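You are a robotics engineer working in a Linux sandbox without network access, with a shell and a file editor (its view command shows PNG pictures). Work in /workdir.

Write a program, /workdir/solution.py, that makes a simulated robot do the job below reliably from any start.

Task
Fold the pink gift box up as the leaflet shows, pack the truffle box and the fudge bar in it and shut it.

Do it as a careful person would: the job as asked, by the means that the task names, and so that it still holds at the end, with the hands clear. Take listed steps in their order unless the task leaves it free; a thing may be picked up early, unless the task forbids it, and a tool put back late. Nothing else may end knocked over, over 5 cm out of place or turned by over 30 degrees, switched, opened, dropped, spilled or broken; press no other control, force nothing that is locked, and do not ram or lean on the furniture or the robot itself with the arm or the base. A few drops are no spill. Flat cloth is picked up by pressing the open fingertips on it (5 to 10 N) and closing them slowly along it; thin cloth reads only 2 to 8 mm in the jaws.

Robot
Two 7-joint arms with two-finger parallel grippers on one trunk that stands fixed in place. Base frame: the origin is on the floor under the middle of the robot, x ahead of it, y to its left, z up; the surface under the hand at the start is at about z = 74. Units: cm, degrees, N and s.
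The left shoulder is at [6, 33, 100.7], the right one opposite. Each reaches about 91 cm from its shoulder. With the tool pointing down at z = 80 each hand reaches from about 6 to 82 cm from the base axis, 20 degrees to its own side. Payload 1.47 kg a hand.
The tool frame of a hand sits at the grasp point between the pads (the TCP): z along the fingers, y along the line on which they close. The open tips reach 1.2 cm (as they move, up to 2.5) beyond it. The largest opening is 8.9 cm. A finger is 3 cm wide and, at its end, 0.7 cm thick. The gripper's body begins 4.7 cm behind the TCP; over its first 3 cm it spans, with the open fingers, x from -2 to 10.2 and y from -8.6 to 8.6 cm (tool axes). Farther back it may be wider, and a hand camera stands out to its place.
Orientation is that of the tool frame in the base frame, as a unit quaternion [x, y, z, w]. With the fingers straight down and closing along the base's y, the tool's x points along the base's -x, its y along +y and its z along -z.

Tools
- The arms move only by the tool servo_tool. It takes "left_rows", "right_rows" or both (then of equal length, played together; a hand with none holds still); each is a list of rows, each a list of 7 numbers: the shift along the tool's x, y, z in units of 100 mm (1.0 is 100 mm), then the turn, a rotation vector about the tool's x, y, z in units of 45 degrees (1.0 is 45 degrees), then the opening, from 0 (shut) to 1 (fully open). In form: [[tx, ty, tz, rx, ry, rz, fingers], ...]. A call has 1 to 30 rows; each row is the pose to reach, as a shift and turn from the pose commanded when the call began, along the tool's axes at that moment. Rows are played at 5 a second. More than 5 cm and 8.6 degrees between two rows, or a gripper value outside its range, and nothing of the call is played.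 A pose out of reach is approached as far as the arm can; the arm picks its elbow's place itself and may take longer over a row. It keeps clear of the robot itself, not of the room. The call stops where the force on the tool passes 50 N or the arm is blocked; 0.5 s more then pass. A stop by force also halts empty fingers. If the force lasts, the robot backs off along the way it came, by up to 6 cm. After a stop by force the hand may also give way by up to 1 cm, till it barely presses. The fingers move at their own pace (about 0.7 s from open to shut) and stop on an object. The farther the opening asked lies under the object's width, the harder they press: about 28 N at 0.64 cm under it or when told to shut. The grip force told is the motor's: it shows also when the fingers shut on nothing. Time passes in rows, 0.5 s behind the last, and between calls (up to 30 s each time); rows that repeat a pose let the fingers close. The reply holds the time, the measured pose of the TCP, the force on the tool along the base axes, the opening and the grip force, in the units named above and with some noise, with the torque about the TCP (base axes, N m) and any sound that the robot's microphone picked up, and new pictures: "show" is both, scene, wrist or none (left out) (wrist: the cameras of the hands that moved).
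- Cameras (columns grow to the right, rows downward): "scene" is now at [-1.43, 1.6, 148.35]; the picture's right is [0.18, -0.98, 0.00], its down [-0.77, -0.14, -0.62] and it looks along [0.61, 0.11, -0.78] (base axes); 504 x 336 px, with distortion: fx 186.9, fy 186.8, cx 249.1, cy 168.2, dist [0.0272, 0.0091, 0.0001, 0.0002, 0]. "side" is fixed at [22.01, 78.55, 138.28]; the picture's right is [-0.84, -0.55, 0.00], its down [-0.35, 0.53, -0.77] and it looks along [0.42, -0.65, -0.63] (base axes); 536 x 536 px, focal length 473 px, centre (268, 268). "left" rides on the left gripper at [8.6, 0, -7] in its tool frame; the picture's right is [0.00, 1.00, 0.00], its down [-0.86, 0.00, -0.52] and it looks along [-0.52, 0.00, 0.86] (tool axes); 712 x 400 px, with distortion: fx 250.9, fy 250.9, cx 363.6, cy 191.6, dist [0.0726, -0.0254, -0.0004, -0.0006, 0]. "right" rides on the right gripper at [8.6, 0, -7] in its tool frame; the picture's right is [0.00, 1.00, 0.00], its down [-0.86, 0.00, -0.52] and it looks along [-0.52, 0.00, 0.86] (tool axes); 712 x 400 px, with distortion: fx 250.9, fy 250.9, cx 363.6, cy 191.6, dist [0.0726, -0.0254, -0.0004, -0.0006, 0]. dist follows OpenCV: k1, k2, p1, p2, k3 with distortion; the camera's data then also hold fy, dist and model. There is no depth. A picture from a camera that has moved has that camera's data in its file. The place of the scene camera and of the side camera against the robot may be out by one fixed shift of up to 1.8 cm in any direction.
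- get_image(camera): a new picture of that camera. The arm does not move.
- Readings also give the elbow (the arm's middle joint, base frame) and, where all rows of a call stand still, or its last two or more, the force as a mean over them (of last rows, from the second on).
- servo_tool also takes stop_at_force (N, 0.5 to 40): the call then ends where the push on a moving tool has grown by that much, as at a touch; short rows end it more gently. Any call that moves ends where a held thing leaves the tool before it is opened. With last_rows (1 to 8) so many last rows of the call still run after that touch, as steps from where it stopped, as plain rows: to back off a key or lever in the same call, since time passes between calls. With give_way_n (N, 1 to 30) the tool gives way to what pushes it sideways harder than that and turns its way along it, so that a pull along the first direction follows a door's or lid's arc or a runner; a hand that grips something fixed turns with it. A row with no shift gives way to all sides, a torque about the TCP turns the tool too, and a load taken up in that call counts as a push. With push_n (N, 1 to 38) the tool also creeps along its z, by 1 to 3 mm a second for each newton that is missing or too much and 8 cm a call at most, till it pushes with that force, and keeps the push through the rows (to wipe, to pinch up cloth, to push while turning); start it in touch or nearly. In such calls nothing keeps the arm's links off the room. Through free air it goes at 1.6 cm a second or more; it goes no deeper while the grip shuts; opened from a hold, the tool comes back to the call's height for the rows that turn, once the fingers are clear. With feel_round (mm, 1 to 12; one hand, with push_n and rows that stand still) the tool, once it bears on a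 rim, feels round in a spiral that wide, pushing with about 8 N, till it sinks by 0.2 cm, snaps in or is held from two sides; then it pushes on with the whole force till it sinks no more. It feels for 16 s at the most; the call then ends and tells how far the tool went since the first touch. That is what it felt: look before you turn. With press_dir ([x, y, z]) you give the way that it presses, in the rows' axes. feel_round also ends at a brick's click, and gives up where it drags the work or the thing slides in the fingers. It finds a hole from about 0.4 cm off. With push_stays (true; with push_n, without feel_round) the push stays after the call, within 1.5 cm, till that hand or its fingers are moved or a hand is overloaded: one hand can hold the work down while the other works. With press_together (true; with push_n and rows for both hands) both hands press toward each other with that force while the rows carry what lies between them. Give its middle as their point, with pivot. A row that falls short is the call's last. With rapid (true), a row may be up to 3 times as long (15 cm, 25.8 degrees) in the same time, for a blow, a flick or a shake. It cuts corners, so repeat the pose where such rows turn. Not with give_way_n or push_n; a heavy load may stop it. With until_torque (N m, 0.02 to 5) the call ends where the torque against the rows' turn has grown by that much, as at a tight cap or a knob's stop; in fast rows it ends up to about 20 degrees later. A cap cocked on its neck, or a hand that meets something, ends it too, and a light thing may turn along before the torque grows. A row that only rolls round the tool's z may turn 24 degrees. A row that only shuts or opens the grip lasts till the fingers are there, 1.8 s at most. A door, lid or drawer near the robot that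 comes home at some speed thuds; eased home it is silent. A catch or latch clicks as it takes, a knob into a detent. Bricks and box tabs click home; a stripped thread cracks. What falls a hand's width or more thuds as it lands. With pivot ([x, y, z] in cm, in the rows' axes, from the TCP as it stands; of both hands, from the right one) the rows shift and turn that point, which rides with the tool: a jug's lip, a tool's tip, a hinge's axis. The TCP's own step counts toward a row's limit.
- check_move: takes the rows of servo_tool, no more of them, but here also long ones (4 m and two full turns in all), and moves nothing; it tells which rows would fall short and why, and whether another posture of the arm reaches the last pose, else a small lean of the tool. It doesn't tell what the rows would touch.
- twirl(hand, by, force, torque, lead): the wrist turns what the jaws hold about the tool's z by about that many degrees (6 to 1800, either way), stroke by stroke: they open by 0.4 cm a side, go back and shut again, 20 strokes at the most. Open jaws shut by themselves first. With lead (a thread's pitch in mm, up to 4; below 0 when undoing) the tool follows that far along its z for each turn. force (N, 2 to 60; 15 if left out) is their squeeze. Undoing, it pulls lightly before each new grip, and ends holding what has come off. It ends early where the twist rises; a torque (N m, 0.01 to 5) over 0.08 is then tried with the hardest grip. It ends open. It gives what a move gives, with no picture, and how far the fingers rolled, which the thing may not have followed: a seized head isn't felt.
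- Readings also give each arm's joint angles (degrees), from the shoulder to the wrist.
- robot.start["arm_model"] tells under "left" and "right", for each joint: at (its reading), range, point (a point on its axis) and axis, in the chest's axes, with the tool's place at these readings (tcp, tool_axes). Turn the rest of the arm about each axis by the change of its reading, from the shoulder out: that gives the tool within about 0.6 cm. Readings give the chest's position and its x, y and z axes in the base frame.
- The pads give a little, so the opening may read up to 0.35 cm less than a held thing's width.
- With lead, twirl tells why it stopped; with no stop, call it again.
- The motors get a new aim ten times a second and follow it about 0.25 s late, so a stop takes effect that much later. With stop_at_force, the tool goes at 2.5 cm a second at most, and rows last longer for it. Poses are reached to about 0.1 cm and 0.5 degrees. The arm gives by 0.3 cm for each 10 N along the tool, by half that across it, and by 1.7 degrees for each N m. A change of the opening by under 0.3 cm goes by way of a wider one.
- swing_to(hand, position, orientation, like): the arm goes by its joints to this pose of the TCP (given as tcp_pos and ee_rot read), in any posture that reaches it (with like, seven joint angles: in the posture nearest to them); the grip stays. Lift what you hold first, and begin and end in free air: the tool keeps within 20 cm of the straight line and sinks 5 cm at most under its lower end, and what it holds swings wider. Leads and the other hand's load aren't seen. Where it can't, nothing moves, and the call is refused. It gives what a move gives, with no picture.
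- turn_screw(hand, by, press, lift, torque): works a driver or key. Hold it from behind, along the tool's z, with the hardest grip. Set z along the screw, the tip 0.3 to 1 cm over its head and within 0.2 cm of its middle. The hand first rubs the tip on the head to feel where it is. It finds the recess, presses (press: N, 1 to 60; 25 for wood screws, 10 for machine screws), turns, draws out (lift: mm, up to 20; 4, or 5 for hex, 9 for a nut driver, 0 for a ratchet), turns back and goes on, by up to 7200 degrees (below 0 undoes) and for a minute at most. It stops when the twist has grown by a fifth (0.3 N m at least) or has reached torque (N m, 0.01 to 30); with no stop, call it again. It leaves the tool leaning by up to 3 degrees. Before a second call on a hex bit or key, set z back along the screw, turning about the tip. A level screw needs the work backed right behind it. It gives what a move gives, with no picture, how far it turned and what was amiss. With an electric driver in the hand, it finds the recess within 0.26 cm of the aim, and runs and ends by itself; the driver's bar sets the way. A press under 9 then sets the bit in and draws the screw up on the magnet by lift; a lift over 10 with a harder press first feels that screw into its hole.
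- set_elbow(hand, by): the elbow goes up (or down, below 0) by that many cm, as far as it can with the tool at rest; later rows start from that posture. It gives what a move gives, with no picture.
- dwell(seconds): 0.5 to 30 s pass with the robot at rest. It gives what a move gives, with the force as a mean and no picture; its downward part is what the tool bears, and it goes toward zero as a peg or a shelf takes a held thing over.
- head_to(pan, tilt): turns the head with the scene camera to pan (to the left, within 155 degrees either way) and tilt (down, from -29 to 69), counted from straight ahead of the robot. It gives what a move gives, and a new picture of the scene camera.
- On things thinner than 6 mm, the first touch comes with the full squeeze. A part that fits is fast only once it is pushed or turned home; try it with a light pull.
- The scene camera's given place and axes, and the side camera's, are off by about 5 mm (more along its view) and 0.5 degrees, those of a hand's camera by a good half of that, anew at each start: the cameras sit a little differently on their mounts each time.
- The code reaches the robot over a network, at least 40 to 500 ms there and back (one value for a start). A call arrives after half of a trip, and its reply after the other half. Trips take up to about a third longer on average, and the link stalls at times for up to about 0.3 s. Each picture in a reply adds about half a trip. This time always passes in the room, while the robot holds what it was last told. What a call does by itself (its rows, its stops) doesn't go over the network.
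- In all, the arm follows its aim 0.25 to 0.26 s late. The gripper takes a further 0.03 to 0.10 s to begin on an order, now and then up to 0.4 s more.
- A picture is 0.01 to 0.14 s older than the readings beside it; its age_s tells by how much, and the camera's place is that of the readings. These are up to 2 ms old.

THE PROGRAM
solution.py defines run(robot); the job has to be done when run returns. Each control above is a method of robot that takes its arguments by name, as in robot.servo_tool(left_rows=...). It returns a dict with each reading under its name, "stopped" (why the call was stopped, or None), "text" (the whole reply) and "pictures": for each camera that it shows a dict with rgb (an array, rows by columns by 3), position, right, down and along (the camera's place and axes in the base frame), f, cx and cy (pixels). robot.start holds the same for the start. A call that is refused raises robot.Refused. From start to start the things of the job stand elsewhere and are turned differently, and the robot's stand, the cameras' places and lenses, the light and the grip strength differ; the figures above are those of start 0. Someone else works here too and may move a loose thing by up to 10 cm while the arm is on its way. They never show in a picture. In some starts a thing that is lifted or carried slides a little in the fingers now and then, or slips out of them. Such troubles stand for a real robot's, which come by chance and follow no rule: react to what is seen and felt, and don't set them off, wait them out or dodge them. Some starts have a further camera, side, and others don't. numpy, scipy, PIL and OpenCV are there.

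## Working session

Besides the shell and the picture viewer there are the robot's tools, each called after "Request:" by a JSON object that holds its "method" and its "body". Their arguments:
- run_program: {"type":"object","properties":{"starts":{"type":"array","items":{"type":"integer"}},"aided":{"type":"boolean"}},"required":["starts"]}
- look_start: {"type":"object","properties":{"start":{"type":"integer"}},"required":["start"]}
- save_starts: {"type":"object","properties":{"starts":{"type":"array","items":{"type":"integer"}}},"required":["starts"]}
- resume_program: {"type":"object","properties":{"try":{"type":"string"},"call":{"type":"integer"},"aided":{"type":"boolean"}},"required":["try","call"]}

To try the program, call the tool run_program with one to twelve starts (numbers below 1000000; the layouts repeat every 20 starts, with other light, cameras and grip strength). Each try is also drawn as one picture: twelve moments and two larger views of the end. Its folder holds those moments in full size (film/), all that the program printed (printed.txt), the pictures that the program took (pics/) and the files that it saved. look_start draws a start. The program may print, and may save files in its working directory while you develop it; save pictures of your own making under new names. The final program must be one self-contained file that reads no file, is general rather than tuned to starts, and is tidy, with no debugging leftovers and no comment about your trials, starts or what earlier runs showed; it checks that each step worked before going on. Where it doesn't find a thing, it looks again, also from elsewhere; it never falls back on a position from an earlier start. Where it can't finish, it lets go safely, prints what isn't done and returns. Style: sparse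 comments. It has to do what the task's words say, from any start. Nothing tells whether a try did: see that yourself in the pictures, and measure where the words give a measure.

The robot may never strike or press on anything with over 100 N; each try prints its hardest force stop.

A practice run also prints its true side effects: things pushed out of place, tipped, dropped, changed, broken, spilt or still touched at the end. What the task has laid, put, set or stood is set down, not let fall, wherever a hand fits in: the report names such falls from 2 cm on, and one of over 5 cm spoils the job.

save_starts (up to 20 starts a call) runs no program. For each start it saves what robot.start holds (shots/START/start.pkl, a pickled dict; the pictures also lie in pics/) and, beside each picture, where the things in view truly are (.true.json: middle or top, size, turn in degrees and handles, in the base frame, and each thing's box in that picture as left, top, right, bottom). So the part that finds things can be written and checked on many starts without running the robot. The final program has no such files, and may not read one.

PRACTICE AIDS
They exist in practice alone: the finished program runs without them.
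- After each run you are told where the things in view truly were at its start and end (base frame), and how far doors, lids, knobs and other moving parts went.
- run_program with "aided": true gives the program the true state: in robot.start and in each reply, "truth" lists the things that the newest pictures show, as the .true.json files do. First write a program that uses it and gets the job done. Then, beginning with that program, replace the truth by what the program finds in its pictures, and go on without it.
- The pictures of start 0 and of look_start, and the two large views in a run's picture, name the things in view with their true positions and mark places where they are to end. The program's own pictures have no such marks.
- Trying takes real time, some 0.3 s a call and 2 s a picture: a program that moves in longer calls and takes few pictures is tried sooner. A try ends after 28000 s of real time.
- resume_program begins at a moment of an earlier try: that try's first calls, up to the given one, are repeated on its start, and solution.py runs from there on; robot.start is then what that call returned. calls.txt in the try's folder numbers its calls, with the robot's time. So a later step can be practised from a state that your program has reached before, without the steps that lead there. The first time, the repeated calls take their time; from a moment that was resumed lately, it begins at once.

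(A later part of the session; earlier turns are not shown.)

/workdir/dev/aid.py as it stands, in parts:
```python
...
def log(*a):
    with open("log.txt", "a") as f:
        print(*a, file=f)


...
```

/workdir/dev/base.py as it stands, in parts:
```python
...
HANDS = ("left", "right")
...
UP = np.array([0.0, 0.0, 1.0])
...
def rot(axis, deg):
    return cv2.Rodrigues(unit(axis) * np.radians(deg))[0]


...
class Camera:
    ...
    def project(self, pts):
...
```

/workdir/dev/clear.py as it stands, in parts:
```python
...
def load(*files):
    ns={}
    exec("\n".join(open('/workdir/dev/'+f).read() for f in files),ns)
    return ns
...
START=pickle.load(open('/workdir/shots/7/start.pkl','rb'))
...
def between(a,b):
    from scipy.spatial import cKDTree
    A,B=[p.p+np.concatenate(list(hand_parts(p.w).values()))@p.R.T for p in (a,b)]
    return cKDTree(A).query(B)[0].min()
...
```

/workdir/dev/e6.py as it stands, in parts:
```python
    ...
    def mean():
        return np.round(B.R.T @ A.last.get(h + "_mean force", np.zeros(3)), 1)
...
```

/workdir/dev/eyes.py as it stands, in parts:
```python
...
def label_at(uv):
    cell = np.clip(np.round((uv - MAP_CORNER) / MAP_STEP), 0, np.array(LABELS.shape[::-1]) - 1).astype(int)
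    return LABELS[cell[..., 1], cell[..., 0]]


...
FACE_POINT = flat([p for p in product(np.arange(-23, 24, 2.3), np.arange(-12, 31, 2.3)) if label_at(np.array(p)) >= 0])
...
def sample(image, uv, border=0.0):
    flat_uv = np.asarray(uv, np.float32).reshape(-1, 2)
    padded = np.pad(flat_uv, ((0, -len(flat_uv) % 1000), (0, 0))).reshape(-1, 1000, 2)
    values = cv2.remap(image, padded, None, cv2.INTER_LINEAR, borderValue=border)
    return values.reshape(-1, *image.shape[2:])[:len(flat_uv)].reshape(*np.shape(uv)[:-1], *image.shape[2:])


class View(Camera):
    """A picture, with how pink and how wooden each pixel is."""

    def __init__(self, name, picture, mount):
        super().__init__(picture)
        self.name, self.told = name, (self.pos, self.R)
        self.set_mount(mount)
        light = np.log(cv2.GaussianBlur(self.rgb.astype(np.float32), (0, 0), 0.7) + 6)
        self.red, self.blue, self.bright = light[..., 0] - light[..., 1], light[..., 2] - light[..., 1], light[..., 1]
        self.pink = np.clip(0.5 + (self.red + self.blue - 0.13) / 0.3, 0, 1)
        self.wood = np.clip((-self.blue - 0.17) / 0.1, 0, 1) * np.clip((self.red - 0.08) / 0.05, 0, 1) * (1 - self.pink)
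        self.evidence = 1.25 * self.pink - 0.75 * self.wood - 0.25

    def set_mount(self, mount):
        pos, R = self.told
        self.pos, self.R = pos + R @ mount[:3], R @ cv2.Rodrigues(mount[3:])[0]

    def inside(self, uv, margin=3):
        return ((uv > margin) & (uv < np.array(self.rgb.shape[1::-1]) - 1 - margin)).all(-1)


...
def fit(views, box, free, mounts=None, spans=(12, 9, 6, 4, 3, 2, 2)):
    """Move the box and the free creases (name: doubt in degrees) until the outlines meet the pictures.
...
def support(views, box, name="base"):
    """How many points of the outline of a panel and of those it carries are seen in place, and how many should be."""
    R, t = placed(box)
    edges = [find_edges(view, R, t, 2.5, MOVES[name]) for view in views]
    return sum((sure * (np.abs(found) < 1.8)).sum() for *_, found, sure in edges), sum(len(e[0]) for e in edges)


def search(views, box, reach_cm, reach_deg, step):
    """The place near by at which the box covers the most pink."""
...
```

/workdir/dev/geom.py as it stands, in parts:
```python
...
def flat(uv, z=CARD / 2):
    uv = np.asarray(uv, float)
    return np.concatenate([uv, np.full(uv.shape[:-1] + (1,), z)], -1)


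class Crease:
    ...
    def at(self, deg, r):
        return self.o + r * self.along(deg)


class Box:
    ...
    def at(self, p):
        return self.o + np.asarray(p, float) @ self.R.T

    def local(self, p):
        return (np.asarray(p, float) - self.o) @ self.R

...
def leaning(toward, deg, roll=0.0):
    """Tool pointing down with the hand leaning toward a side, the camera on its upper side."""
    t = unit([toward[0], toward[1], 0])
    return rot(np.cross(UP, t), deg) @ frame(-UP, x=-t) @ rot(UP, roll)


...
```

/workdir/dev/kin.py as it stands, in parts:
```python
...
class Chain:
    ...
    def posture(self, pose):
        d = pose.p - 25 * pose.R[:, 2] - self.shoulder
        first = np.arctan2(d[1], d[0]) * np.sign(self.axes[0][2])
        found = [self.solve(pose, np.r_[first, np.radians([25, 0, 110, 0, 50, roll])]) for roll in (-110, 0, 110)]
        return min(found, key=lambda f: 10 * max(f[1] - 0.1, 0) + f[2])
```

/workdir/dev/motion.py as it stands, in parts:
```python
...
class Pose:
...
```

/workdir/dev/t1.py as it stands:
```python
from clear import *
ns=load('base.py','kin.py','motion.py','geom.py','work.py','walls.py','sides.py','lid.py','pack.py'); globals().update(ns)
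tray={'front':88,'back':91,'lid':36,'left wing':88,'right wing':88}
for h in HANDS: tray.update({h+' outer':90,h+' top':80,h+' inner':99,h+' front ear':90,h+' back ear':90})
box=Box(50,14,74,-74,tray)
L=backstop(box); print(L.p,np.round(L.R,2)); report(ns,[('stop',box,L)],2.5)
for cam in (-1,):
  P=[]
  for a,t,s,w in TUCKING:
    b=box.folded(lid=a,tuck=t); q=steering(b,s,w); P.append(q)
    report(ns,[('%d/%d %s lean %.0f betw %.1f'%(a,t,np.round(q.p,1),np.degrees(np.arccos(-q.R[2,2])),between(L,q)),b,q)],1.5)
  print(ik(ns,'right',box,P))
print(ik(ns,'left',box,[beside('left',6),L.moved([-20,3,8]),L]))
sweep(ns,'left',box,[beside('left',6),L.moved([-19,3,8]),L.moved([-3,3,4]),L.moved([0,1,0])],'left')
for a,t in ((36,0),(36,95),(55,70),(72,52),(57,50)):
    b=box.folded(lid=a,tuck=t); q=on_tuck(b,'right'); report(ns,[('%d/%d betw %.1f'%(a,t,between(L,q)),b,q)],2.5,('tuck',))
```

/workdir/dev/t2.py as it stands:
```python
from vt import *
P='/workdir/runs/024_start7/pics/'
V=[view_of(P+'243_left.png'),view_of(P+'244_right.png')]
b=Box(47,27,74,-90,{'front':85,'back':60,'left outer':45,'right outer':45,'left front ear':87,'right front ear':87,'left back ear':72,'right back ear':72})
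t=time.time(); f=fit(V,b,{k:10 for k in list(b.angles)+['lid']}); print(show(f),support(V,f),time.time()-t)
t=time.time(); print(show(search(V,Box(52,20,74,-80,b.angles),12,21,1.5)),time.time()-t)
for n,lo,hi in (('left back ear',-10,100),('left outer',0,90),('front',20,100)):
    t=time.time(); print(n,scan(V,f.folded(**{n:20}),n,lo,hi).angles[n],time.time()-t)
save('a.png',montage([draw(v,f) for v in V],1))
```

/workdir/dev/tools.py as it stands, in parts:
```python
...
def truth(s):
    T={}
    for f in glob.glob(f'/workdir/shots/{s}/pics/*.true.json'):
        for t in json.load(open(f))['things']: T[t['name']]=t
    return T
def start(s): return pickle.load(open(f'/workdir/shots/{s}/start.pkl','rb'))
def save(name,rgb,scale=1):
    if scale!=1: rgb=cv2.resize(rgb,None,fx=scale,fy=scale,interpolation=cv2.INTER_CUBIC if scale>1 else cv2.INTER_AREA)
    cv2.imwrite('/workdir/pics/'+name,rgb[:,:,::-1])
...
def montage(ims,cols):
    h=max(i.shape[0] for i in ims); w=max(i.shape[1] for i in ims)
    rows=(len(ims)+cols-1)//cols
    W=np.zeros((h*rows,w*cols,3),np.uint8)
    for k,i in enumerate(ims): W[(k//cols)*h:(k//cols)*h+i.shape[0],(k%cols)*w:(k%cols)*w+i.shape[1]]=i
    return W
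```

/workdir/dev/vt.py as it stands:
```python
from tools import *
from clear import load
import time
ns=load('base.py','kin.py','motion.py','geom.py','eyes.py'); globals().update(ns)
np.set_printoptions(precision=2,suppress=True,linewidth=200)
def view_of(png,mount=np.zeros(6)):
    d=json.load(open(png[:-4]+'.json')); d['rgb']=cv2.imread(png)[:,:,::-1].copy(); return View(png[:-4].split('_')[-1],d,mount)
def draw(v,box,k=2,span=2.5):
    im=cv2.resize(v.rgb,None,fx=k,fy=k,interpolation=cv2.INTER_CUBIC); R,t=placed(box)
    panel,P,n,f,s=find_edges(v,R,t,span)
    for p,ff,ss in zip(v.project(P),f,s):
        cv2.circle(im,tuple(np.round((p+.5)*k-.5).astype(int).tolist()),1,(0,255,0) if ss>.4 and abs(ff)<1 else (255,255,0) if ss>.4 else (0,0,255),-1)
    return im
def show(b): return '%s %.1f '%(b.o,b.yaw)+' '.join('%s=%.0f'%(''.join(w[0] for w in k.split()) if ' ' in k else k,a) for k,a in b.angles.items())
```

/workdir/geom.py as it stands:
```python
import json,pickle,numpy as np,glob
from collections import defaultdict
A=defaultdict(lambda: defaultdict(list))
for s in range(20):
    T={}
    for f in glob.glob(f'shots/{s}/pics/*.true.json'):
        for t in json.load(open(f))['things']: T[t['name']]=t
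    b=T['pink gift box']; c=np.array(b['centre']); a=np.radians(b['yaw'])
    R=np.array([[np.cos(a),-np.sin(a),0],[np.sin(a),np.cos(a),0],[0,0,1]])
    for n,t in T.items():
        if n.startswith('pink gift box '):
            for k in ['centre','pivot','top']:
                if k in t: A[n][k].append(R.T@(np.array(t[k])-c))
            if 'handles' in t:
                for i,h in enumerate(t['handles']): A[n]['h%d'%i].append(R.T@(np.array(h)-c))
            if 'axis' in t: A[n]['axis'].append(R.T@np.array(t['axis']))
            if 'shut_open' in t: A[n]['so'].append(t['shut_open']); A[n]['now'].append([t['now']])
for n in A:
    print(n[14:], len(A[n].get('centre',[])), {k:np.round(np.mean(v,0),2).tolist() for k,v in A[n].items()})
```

```bash
cd /workdir/dev; cat /workdir/runs/016_start12/log.txt | head -8 | cut -c1-200; ls /workdir/shots/7/pics; cat > table.py <<'EOF'


GRID = np.stack(np.meshgrid(np.arange(0.0, 120), np.arange(-70.0, 110), indexing="ij"), -1)


def disc(size):
    return cv2.getStructuringElement(cv2.MORPH_ELLIPSE, (size, size))


def find_blank(views, z):
    """The flat blank, wherever the most pink lies on the table."""
    cells = flat(GRID, z)
    pink = np.sum([sample(view.evidence, view.project(cells)) for view in views], 0)
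    x, y = GRID[np.unravel_index(cv2.GaussianBlur(np.maximum(pink, 0), (0, 0), 10).argmax(), pink.shape)]
    rough = search(views, Box(x, y, z, 0), 18, 180, 3)
    return fit(views, search(views, rough, 4, 12, 1), {})


class Table:
    """The near edge, and how far each place is from anything that is not bare wood."""

    def __init__(self, views, blank):
        cells = flat(GRID, blank.o[2])
        bare = np.max([sample(view.wood, view.project(cells)) for view in views], 0) > 0.5
        under = cv2.dilate(np.uint8(label_at(blank.local(cells)[..., :2]) >= 0), disc(3))
        bare = cv2.morphologyEx(np.uint8(bare) | under, cv2.MORPH_CLOSE, disc(3))
        parts = cv2.connectedComponents(cv2.morphologyEx(bare, cv2.MORPH_OPEN, disc(9)))[1]
        self.free = parts == np.bincount(parts[under > 0]).argmax()
        self.edge = float(np.median(self.free.argmax(0)[self.free.any(0)])) + 1
        free = np.uint8(self.free | (GRID[..., 0] < self.edge + 3))
        self.distance = cv2.distanceTransform(free, cv2.DIST_L2, 5) - cv2.distanceTransform(1 - free, cv2.DIST_L2, 5)

    def room(self, points):
        return sample(self.distance, (points[..., :2] - GRID[0, 0])[..., ::-1], -9.0).min(-1)
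EOF
cat > t3.py <<'EOF'
from tools import *
from clear import load
import time
ns=load('base.py','kin.py','motion.py','geom.py','eyes.py','table.py'); globals().update(ns)
np.set_printoptions(precision=2,suppress=True,linewidth=200)
ims=[]
for s in range(20):
    st=start(s); V=[View(n,p,np.zeros(6)) for n,p in st['pictures'].items() if n!='side']
    t=time.time(); b=find_blank(V,74.0); t=time.time()-t
    T=truth(s)['pink gift box']; tb=Table(V,b)
    sl=truth(s)['marble slab']
    print(s,b.o[:2]-T['centre'][:2],round((b.yaw-T['yaw']+180)%360-180,1),np.round(support(V,b)),'edge',tb.edge,'%.1fs'%t,'slab',sl['centre'][:2],sl['yaw'])
    im=sample([v for v in V if v.name=='scene'][0].rgb,[v for v in V if v.name=='scene'][0].project(flat(GRID,74)))
    im=np.where(tb.free[...,None],im,im//3+np.array([0,0,70],np.uint8))
    im[int(tb.edge)]=255
    ims.append(np.ascontiguousarray(im[::-1,::-1]))
save('a.png',montage(ims,4),2)
EOF
python3 t3.py
```

```text
fit [-0.02  0.02] -0.1
0.08008493952623041 [ 2.99 -1.02 16.23]
after press [-0.   -0.01] -0.1
scoop [ 1.3 -7.4 -2. ] |  | F=22 box[43.0, 17.7, 74.1] y9.0 t0 
after scoop [0.04 0.42] 1.4
to 30 [-0.2 -9.8 -0.5] |  | F=25 box[43.0, 18.0, 74.1] y10.0 t0 
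back [ 0.8 -7.1 -0.1] |  | F=21 box[43.0, 18.0, 74.1] y10.0 t0 
to 40 [ -0.7 -10.8   2. ] |  | F=36 box[43.0, 18.0, 74.1] y11.0 t0 
000_left.json
000_left.png
000_left.true.json
000_right.json
000_right.png
000_right.true.json
000_scene.json
000_scene.png
000_scene.true.json
000_side.json
000_side.png
000_side.true.json
0 [-0.15 -0.24] -0.0 [759. 966.] edge 32.0 0.7s slab [62.5, -11.3] 139.0Traceback (most recent call last):
  File "/workdir/dev/t3.py", line 9, in <module>
    t=time.time(); b=find_blank(V,74.0); t=time.time()-t
                     ~~~~~~~~~~^^^^^^^^
  File "<string>", line 560, in find_blank
  File "<string>", line 488, in fit
  File "<string>", line 466, in find_edges
  File "<string>", line 423, in sample
cv2.error: OpenCV(4.12.0) /io/opencv/modules/imgproc/src/imgwarp.cpp:1703: error: (-215:Assertion failed) !_map1.empty() in function 'remap'
```

```bash
cd /workdir/dev; sed -i 's/((0, -len(flat_uv) % 1000), (0, 0))/((0, 1000 - len(flat_uv) % 1000), (0, 0))/' eyes.py; python3 t3.py
```

```text
0 [-0.15 -0.24] -0.0 [759. 966.] edge 32.0 0.8s slab [62.5, -11.3] 139.0Traceback (most recent call last):
  File "/workdir/dev/t3.py", line 11, in <module>
    sl=truth(s)['marble slab']
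       ~~~~~~~~^^^^^^^^^^^^^^^
KeyError: 'marble slab'
```

View /workdir/pics/a.png

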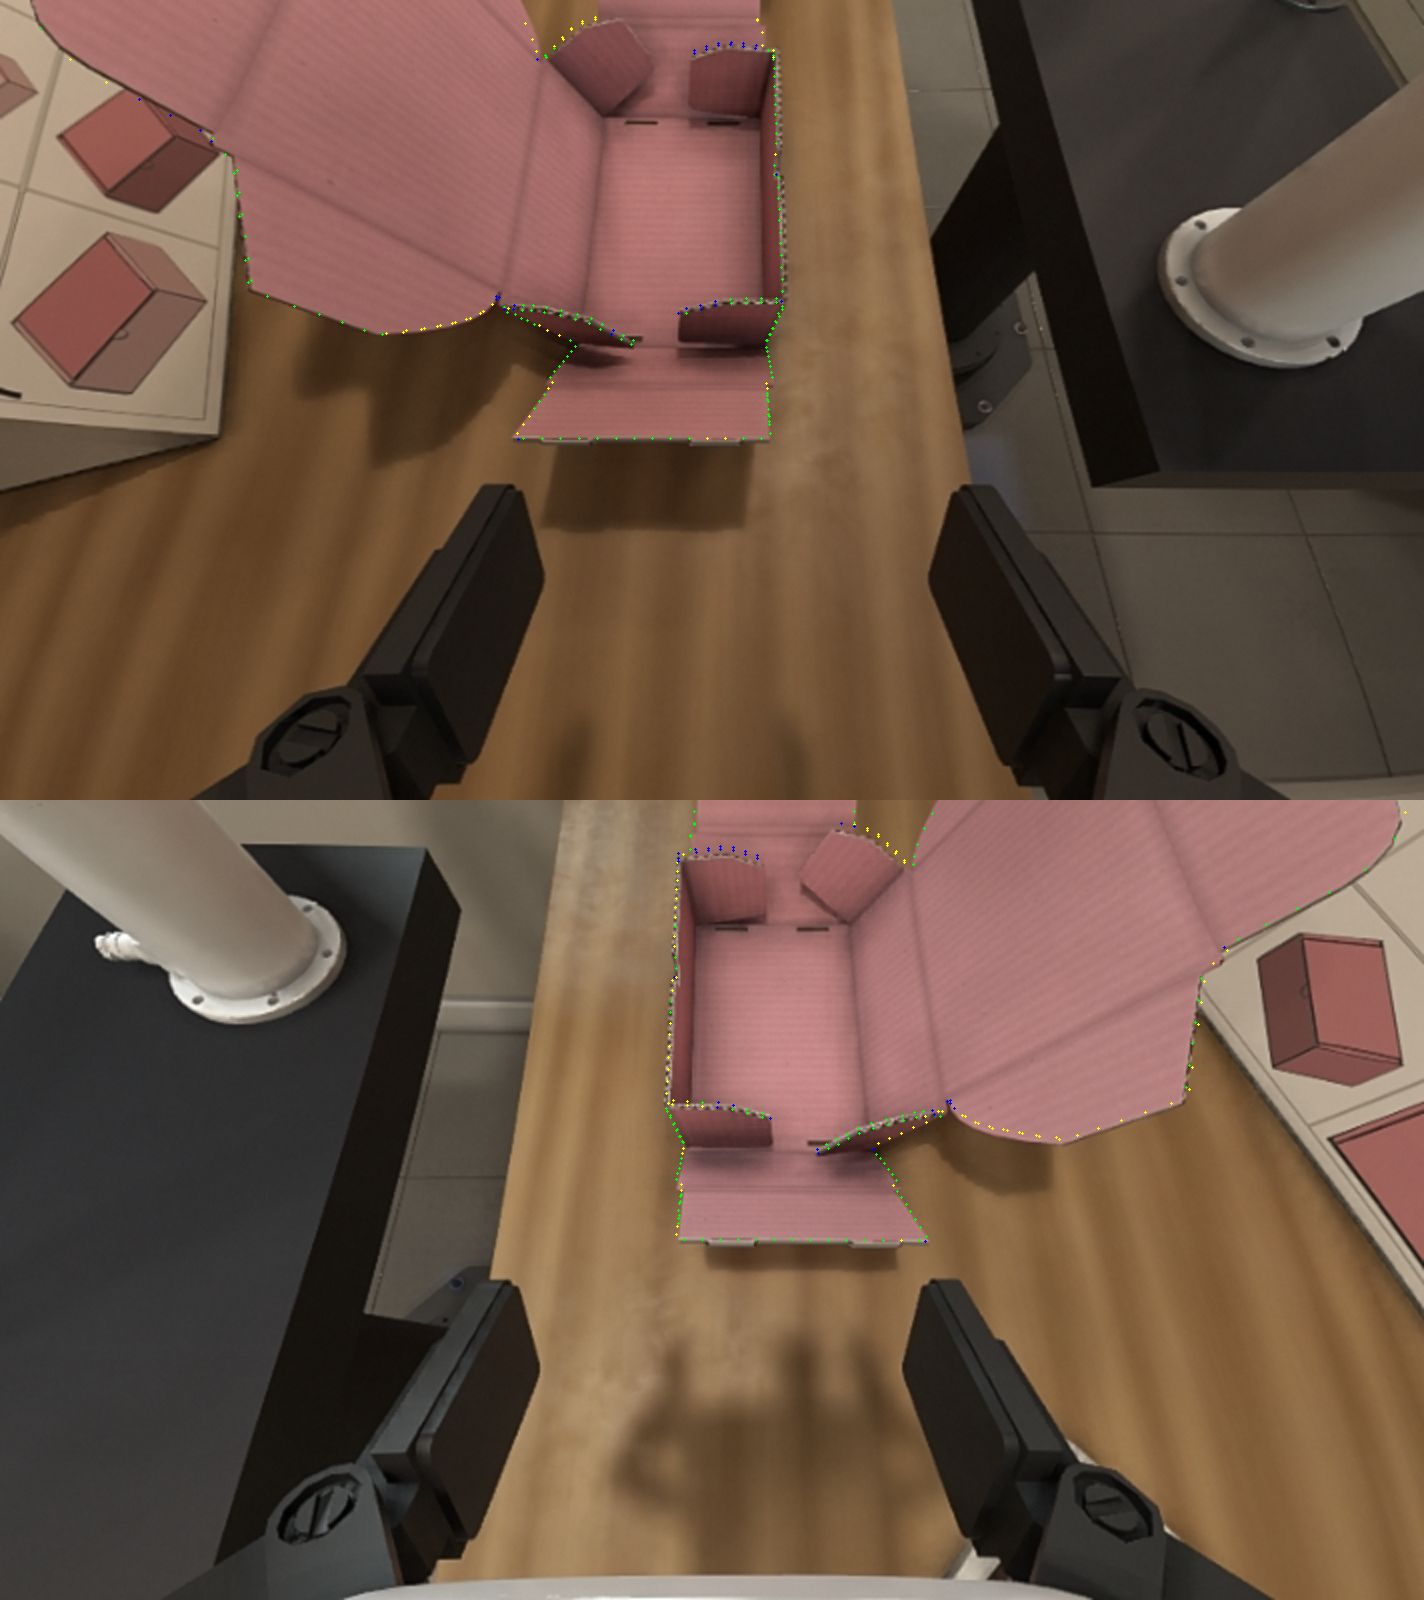

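```bash
cd /workdir/dev; sed -i "s/sl=truth(s)\['marble slab'\]/sl=truth(s).get('marble slab',{'centre':[0,0],'yaw':0})/" t3.py; python3 t3.py
```

```text
0 [-0.15 -0.24] -0.0 [759. 966.] edge 32.0 0.8s slab [62.5, -11.3] 139.0
1 [-0.43 -0.26] -0.3 [493. 657.] edge 26.0 0.8s slab [0, 0] 0
2 [-0.18 -0.41] -0.6 [602. 885.] edge 38.0 0.8s slab [45.3, -25.0] 178.0
3 [ 0.02 -0.52] -0.7 [466. 729.] edge 33.0 0.8s slab [0, 0] 0
4 [ 0.19 -0.19] -0.4 [697. 963.] edge 33.0 0.8s slab [0, 0] 0
5 [-0.01 -0.28] 0.6 [614. 937.] edge 35.5 0.7s slab [49.1, -17.8] 168.0
6 [-0.25  0.06] -0.0 [385. 715.] edge 38.0 0.8s slab [0, 0] 0
7 [0.12 0.46] 0.6 [641. 963.] edge 27.0 0.8s slab [57.9, -15.2] 135.0
8 [-0.1  -0.04] -0.5 [768. 858.] edge 22.0 0.7s slab [47.9, -16.6] 93.0
9 [ 0.2  -0.44] -0.0 [ 627. 1003.] edge 34.0 0.7s slab [54.7, -8.8] 6.0
10 [-0.16  0.02] 0.1 [610. 953.] edge 38.0 0.7s slab [55.7, -19.6] 84.0
11 [ 0.29 -0.26] 0.1 [707. 881.] edge 29.0 0.7s slab [0, 0] 0
12 [0.29 0.36] -0.5 [568. 671.] edge 19.0 0.8s slab [36.1, -28.1] 87.0
13 [0.25 0.06] 0.3 [449. 817.] edge 20.0 0.9s slab [45.5, -14.1] 129.0
14 [-0.    0.09] 0.1 [509. 898.] edge 27.0 0.7s slab [47.8, -18.3] 175.0
15 [ 0.07 -0.01] -0.2 [ 818. 1028.] edge 34.0 0.7s slab [59.9, -35.5] 36.0
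16 [-0.17  0.47] -0.4 [659. 797.] edge 23.0 0.7s slab [0, 0] 0
17 [-0.41  0.  ] -0.3 [733. 814.] edge 23.0 0.7s slab [52.5, -12.5] -69.0
18 [ 0.58 -0.34] -0.3 [ 616. 1032.] edge 34.0 0.7s slab [52.7, -27.2] 55.0
19 [0.21 0.2 ] 0.1 [ 797. 1018.] edge 32.0 0.7s slab [51.5, -22.6] -83.0
```

View /workdir/pics/a.png

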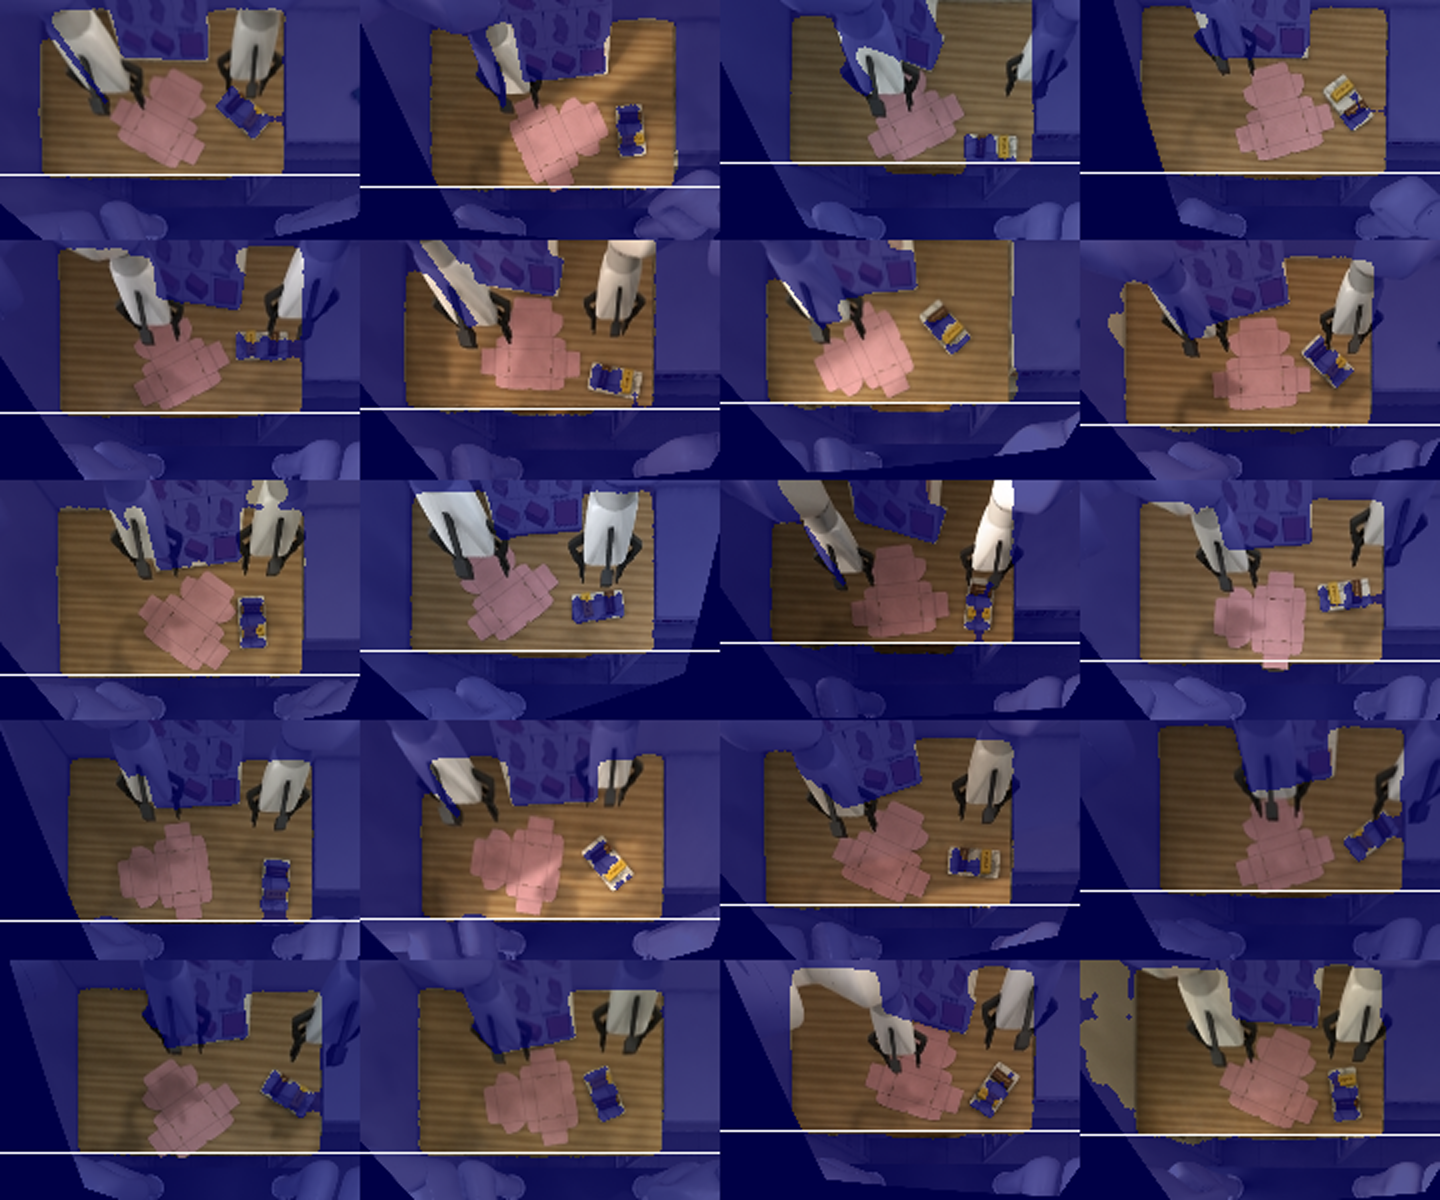

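```bash
cd /workdir/dev; cat > t4.py <<'EOF'
from vt import *
def rectpts(t,a,b,z):
    c=np.array([*t['centre'][:2],z]); R=rot(UP,t['yaw'])
    return c+flat([(x,y) for x in a for y in b],0)@R.T
for s in range(20):
    st=start(s); T=truth(s); out=[]
    B=T['pink gift box']; b=Box(*B['centre'][:2],74,B['yaw'])
    fu,tr=T['fudge bar'],T['truffle box']
    mid={'centre':(np.array(fu['centre'])+tr['centre'])/2,'yaw':fu['yaw']}
    for n,p in st['pictures'].items():
        if n=='side': continue
        v=View(n,p,np.zeros(6)); C=np.dstack([v.red,v.blue,v.bright]); row=[]
        ring=b.at(flat([(u,w) for u in np.arange(-28,29,2) for w in np.arange(-16,36,2) if label_at(np.array([u,w]))<0]))
        for P in (b.at(FACE_POINT),ring,rectpts(mid,np.arange(-4,5),(-1,0,1),75.2),rectpts(fu,np.arange(-4,5),(-1.4,1.4),77),rectpts(tr,np.arange(-4,5),(-1.4,1.4),77)):
            uv=v.project(P); ok=v.inside(uv)
            row.append('%5.2f %5.2f %3.1f'%tuple(np.median(sample(C,uv[ok]),0)) if ok.mean()>.5 else ' '*15)
        if n=='scene' or s%2==0: print('%2d %s'%(s,n[0]),' | '.join(row))
EOF
python3 t4.py
```

```text
 0 s  0.33 -0.00 4.7 |  0.25 -0.35 4.5 |  0.04 -0.09 5.0 |  0.20 -0.67 4.8 |  0.26 -0.27 4.3
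 0 r  0.34 -0.02 4.8 |  0.26 -0.38 4.6 |  0.06 -0.10 5.2 |  0.25 -1.00 4.9 |  0.44 -0.38 4.0
 0 l  0.32 -0.01 4.9 |  0.25 -0.38 4.7 |  0.05 -0.10 5.3 |  0.23 -0.95 5.1 |  0.40 -0.34 4.1
 1 s  0.35 -0.04 5.0 |  0.28 -0.39 4.4 |  0.09 -0.14 4.8 |  0.22 -0.59 4.6 |  0.23 -0.25 4.3
 2 s  0.27  0.07 4.7 |  0.17 -0.29 4.5 | -0.02 -0.03 5.1 |  0.17 -0.71 4.8 |  0.20 -0.22 4.3
 2 r  0.31  0.07 4.6 |  0.20 -0.14 4.3 |  0.01 -0.02 5.1 |  0.21 -0.97 4.8 |  0.36 -0.22 3.9
 2 l  0.27  0.09 4.7 |  0.18 -0.27 4.5 | -0.01 -0.01 5.1 |  0.18 -0.94 5.0 |  0.35 -0.29 4.1
 3 s  0.30  0.03 4.8 |  0.23 -0.35 4.6 |  0.02 -0.06 5.2 |  0.18 -0.66 4.9 |  0.25 -0.21 4.3
 4 s  0.36  0.01 4.6 |  0.26 -0.34 4.3 |  0.06 -0.07 4.9 |  0.24 -0.71 4.7 |  0.32 -0.25 3.9
 4 r  0.34 -0.00 4.7 |  0.22 -0.32 4.4 |  0.04 -0.09 5.1 |  0.22 -0.96 4.9 |  0.39 -0.31 3.9
 4 l  0.33  0.00 4.6 |  0.23 -0.36 4.4 |  0.03 -0.08 5.0 |  0.22 -0.64 4.8 |  0.17 -0.21 4.6
 5 s  0.40 -0.05 4.7 |  0.31 -0.41 4.5 |  0.12 -0.15 5.0 |  0.30 -0.94 4.8 |  0.45 -0.40 3.8
 6 s  0.33 -0.04 5.0 |  0.26 -0.39 4.6 |  0.12 -0.27 5.0 |  0.23 -0.69 4.7 |  0.28 -0.32 4.1
 6 r                 |                 |                 |                 |                
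 6 l  0.32 -0.03 5.0 |  0.24 -0.40 4.5 |  0.05 -0.11 3.6 |  0.24 -0.98 4.9 |  0.13 -0.11 3.8
 7 s  0.38 -0.04 4.8 |  0.31 -0.41 4.6 |  0.09 -0.12 5.1 |  0.29 -0.78 4.5 |  0.38 -0.37 4.0
 8 s  0.34 -0.04 4.8 |  0.25 -0.37 4.5 |  0.05 -0.14 5.0 |  0.23 -0.80 4.8 |  0.32 -0.33 4.0
 8 r  0.42 -0.09 4.8 |  0.32 -0.41 4.6 |  0.14 -0.18 5.1 |  0.32 -1.18 4.9 |  0.42 -0.37 4.0
 8 l  0.38 -0.05 5.0 |  0.30 -0.39 4.8 |  0.10 -0.14 5.2 |  0.29 -1.10 5.0 |  0.35 -0.31 4.3
 9 s  0.29  0.09 4.7 |  0.19 -0.27 4.5 | -0.01 -0.00 5.2 |  0.19 -0.73 4.8 |  0.27 -0.20 4.2
10 s  0.39 -0.03 4.4 |  0.30 -0.40 4.1 |  0.12 -0.17 4.8 |  0.32 -1.09 4.6 |  0.44 -0.40 3.6
10 r  0.39 -0.04 4.6 |  0.29 -0.40 4.4 |  0.10 -0.12 5.2 |  0.29 -1.16 5.0 |  0.46 -0.37 3.9
10 l  0.38 -0.07 4.7 |  0.27 -0.42 4.4 |  0.08 -0.16 5.1 |                 |  0.26 -0.30 4.4
11 s  0.31  0.04 4.9 |  0.22 -0.27 4.6 |  0.03 -0.04 5.2 |  0.21 -0.75 4.9 |  0.33 -0.24 4.1
12 s  0.31  0.02 4.6 |  0.21 -0.33 4.3 |  0.02 -0.08 5.1 |  0.23 -0.95 4.8 |  0.32 -0.28 4.0
12 r                 |                 |  0.05 -0.09 5.2 |                 |  0.51 -0.39 3.7
12 l  0.34  0.01 4.7 |  0.24 -0.36 4.4 |                 |                 |                
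13 s  0.39 -0.03 4.7 |  0.29 -0.39 4.5 |  0.09 -0.11 5.4 |  0.24 -0.75 5.0 |  0.28 -0.27 4.4
14 s  0.38 -0.02 4.5 |  0.28 -0.36 4.4 |  0.12 -0.15 4.7 |  0.26 -0.61 4.4 |  0.25 -0.27 4.2
14 r  0.35  0.01 4.6 |  0.24 -0.36 4.4 |  0.09 -0.14 4.8 |  0.28 -1.10 4.7 |  0.51 -0.38 3.6
14 l  0.38 -0.00 4.7 |  0.27 -0.36 4.5 |  0.12 -0.15 4.9 |  0.30 -0.86 4.7 |  0.39 -0.33 3.9
15 s  0.35  0.02 4.5 |  0.26 -0.36 4.3 |  0.08 -0.13 4.8 |  0.24 -0.82 4.5 |  0.33 -0.30 3.8
16 s  0.28  0.04 4.6 |  0.19 -0.33 4.4 | -0.01 -0.05 5.0 |  0.17 -0.69 4.8 |  0.28 -0.30 3.9
16 r  0.40 -0.01 4.6 |  0.30 -0.37 4.4 |  0.10 -0.10 5.0 |  0.29 -0.96 4.8 |  0.44 -0.35 3.9
16 l  0.36 -0.01 4.9 |  0.28 -0.38 4.7 |  0.07 -0.09 5.2 |                 |  0.39 -0.35 4.2
17 s  0.34 -0.05 4.6 |  0.24 -0.40 4.5 |  0.04 -0.14 4.9 |  0.21 -0.67 4.7 |  0.24 -0.32 4.1
18 s  0.40 -0.03 4.6 |  0.29 -0.39 4.4 |  0.11 -0.15 4.8 |  0.31 -0.93 4.4 |  0.40 -0.36 3.8
18 r  0.37 -0.03 4.7 |  0.27 -0.40 4.5 |  0.07 -0.12 5.1 |  0.28 -1.08 4.8 |  0.37 -0.34 4.1
18 l  0.39 -0.05 4.8 |  0.28 -0.40 4.5 |  0.09 -0.12 5.1 |  0.28 -1.02 4.9 |  0.36 -0.31 4.2
19 s  0.36 -0.07 4.6 |  0.26 -0.43 4.4 |  0.09 -0.18 4.9 |  0.27 -0.94 4.7 |  0.46 -0.49 3.6
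```

```bash
cd /workdir/dev; python3 - <<'EOF'
s=open('eyes.py').read()
old=s[s.index('class View(Camera):'):s.index('    def set_mount')]
new='''def between(value, low, high, soft):
    return np.clip(np.minimum(value - low, high - value) / soft + 0.5, 0, 1)


class View(Camera):
    """A picture, with how pink and how wooden each pixel is."""

    def __init__(self, name, picture, mount=np.zeros(6), cast=(0.0, 0.0)):
        super().__init__(picture)
        self.name, self.told = name, (self.pos, self.R)
        self.set_mount(mount)
        self.set_cast(cast)

    def set_cast(self, cast):
        light = np.log(cv2.GaussianBlur(self.rgb.astype(np.float32), (0, 0), 0.7) + 6)
        self.red, self.blue = (light[..., k] - light[..., 1] - float(c) for k, c in zip((0, 2), cast))
        self.bright = light[..., 1]
        self.pink = np.clip(0.5 + (self.red + self.blue - 0.11) / 0.3, 0, 1)
        self.wood = between(self.blue, -0.6, -0.22, 0.1) * between(self.red, 0.14, 0.37, 0.05) * (1 - self.pink)
        self.evidence = 1.25 * self.pink - 0.75 * self.wood - 0.25

'''
s=s.replace(old,new)
open('eyes.py','w').write(s)
s=open('table.py').read()
s=s.replace('''class Table:''','''def colour_cast(views, blank):
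    """How far the card's colour in these pictures is from its own."""
    tones = np.concatenate([sample(np.dstack([v.red, v.blue, v.pink]), v.project(blank.at(FACE_POINT))) for v in views])
    tones = tones[tones[:, 2] > 0.6, :2]
    return np.median(tones, 0) - CARD_TONE if len(tones) > 30 else np.zeros(2)


class Table:''').replace('''GRID = ''','''CARD_TONE = (0.34, 0.0)
GRID = ''')
open('table.py','w').write(s)
s=open('t3.py').read()
s=s.replace("    T=truth(s)","    for v in V: v.set_cast(colour_cast([v],b))\n    T=truth(s)")
s=s.replace("    print(s,","    if 0: print(s,")
open('t3.py','w').write(s)
EOF
python3 t3.py
```

```text
(no output)
```

View /workdir/pics/a.png

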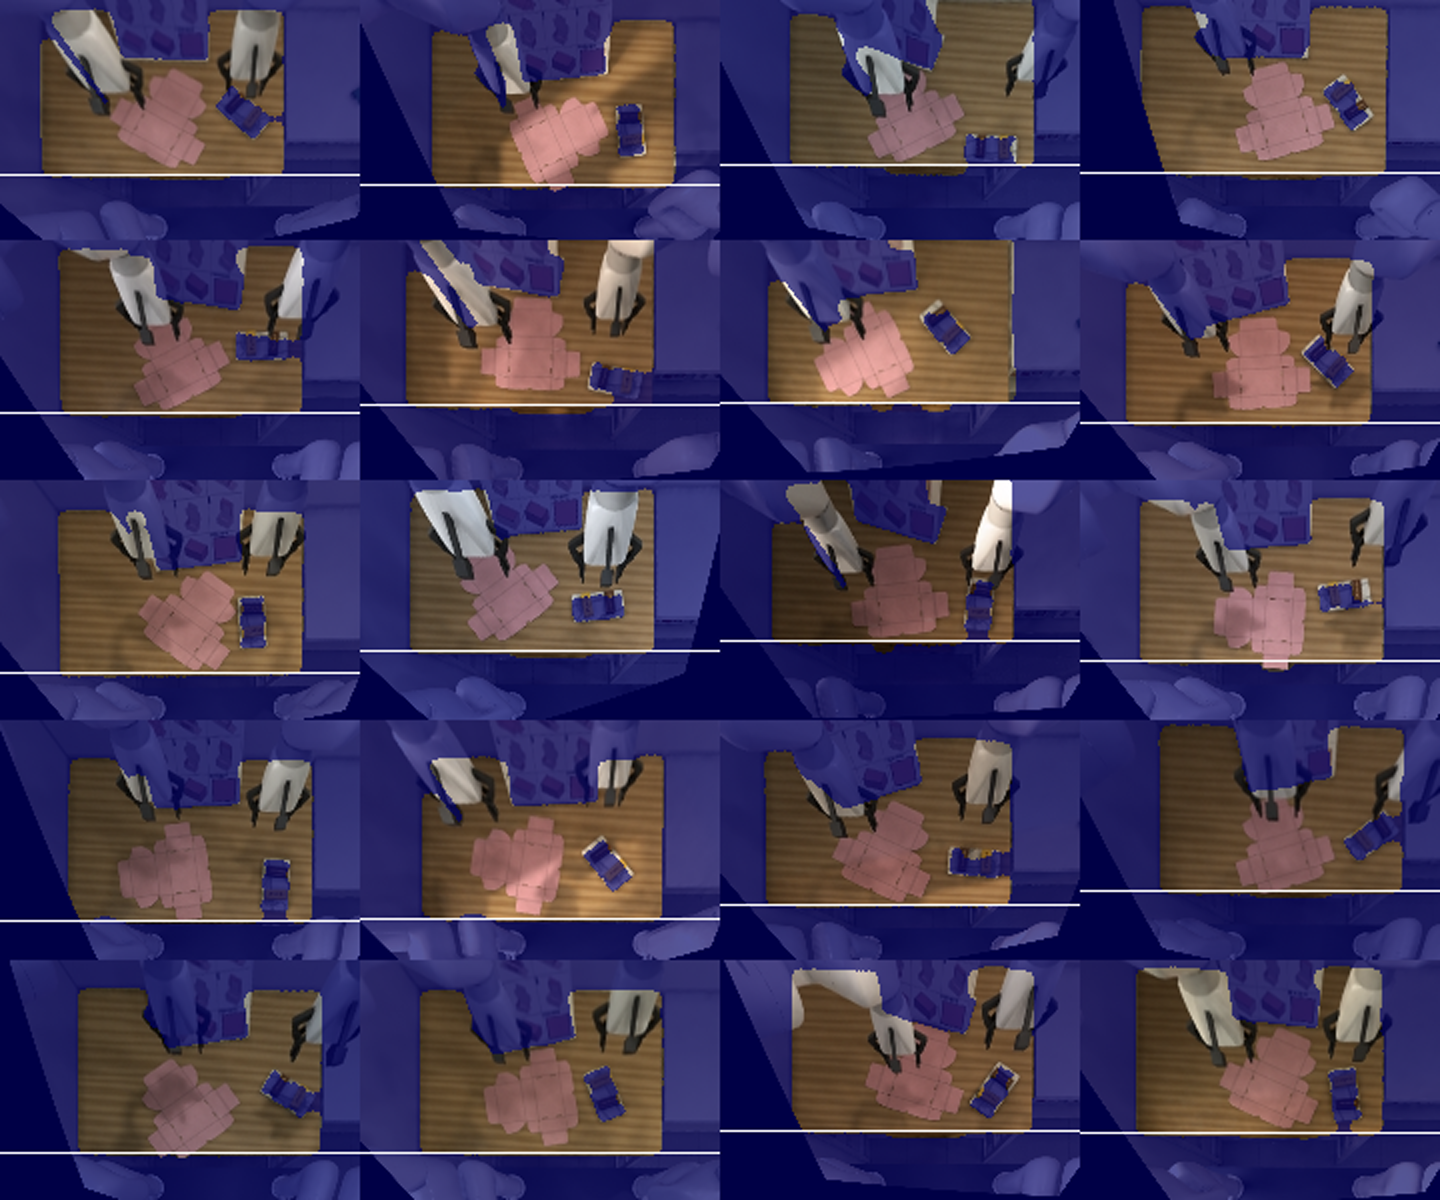

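```bash
cd /workdir/dev; mkdir -p old; cp *.py old/; rm -f e?.py e1?.py box.py hold.py t1.py t2.py; python3 - <<'EOF'
from clear import *
ns=load('base.py','kin.py','motion.py','geom.py'); globals().update(ns)
np.set_printoptions(precision=1,suppress=True,linewidth=200)
for h in HANDS:
    ch=Chain(START,h); print(ch.points, ch.tcp, ch.tool[:,2], np.degrees(ch.lo),np.degrees(ch.hi))
    print([round(float((ch.tcp-p)@ch.tool[:,2]),1) for p in ch.points])
    for d in (66,68,70,71,72):
        q,m,c=ch.posture(Pose([6+d,ch.shoulder[1],76.5],leaning([0,-1 if h=='right' else 1],0),0)); print(d,round(m,2),np.degrees(q))
print([k for k in START.keys()])
print({k:v for k,v in START['pictures']['left'].items() if k!='rgb'})
EOF
df -h /workdir | tail -1; du -sh /workdir/runs
```

```text
[[  6.   33.  100.7]
 [  6.   33.  100.7]
 [ -4.1  39.3 127.5]
 [  0.6  38.3 129.5]
 [ 34.3  29.1 126.2]
 [ 34.3  29.1 126.2]
 [ 41.6  26.9 116.5]] [ 41.6  26.9 101.5] [ 0. -0. -1.] [-175. -116. -175.   -3. -175.  -95. -175.] [175. 118. 175. 181. 175. 178. 175.]
[-0.8, -0.8, 25.9, 28.0, 24.7, 24.7, 15.0]
66 0.0 [ -0.   51.2   0.   74.7  -0.   54.1 -90. ]
68 0.0 [  0.   56.1   0.   65.9  -0.   58.1 -90. ]
70 0.0 [  0.   62.1   0.   54.8  -0.   63.1 -90. ]
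71 0.0 [  0.   66.1   0.   47.5  -0.   66.4 -90. ]
72 0.0 [  0.   71.9   0.   36.8  -0.   71.3 -90. ]
[[  6.  -33.  100.7]
 [  6.  -33.  100.7]
 [  4.9 -42.4 128.4]
 [  9.4 -39.8 129.5]
 [ 37.8 -19.8 124.8]
 [ 37.8 -19.8 124.8]
 [ 43.8 -15.1 115.1]] [ 43.8 -15.1 100.1] [ 0.  0. -1.] [-175. -116. -175.   -3. -175.  -95. -175.] [175. 118. 175. 181. 175. 178. 175.]
[0.6, 0.6, 28.3, 29.4, 24.7, 24.7, 15.0]
66 0.0 [ -0.   51.1   0.   74.8  -0.   54.  -90. ]
68 0.0 [ -0.  56.   0.  66.  -0.  58. -90.]
70 0.0 [ -0.   62.    0.   54.9  -0.   63.  -90. ]
71 0.0 [ -0.   66.    0.   47.7  -0.   66.3 -90. ]
72 0.0 [ -0.   71.7   0.   37.2  -0.   71.1 -90. ]
['stopped', 'text', 't', 'left_tcp_pos', 'left_ee_rot', 'left_wrist_force', 'left_moment', 'left_gripper_width', 'left_finger_force', 'left_joint angles', 'left_elbow', 'right_tcp_pos', 'right_ee_rot', 'right_wrist_force', 'right_moment', 'right_gripper_width', 'right_finger_force', 'right_joint angles', 'right_elbow', 'chest position', 'chest axes', 'head pan, tilt', 'pictures', 'arm_model']
{'position': array([ 32.9,  26.9, 108.5]), 'right': array([-0.,  1., -0.]), 'down': array([0.9, 0. , 0.5]), 'along': array([ 0.5, -0. , -0.9]), 'f': 250.9, 'cx': 363.6, 'cy': 191.6, 'fy': 250.9, 'dist': array([ 0.1, -0. , -0. , -0. ,  0. ]), 'model': 'radial', 'age_s': 0.038}
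/dev/vda        252G  2.0G   80G   3% /
502M	/workdir/runs
```

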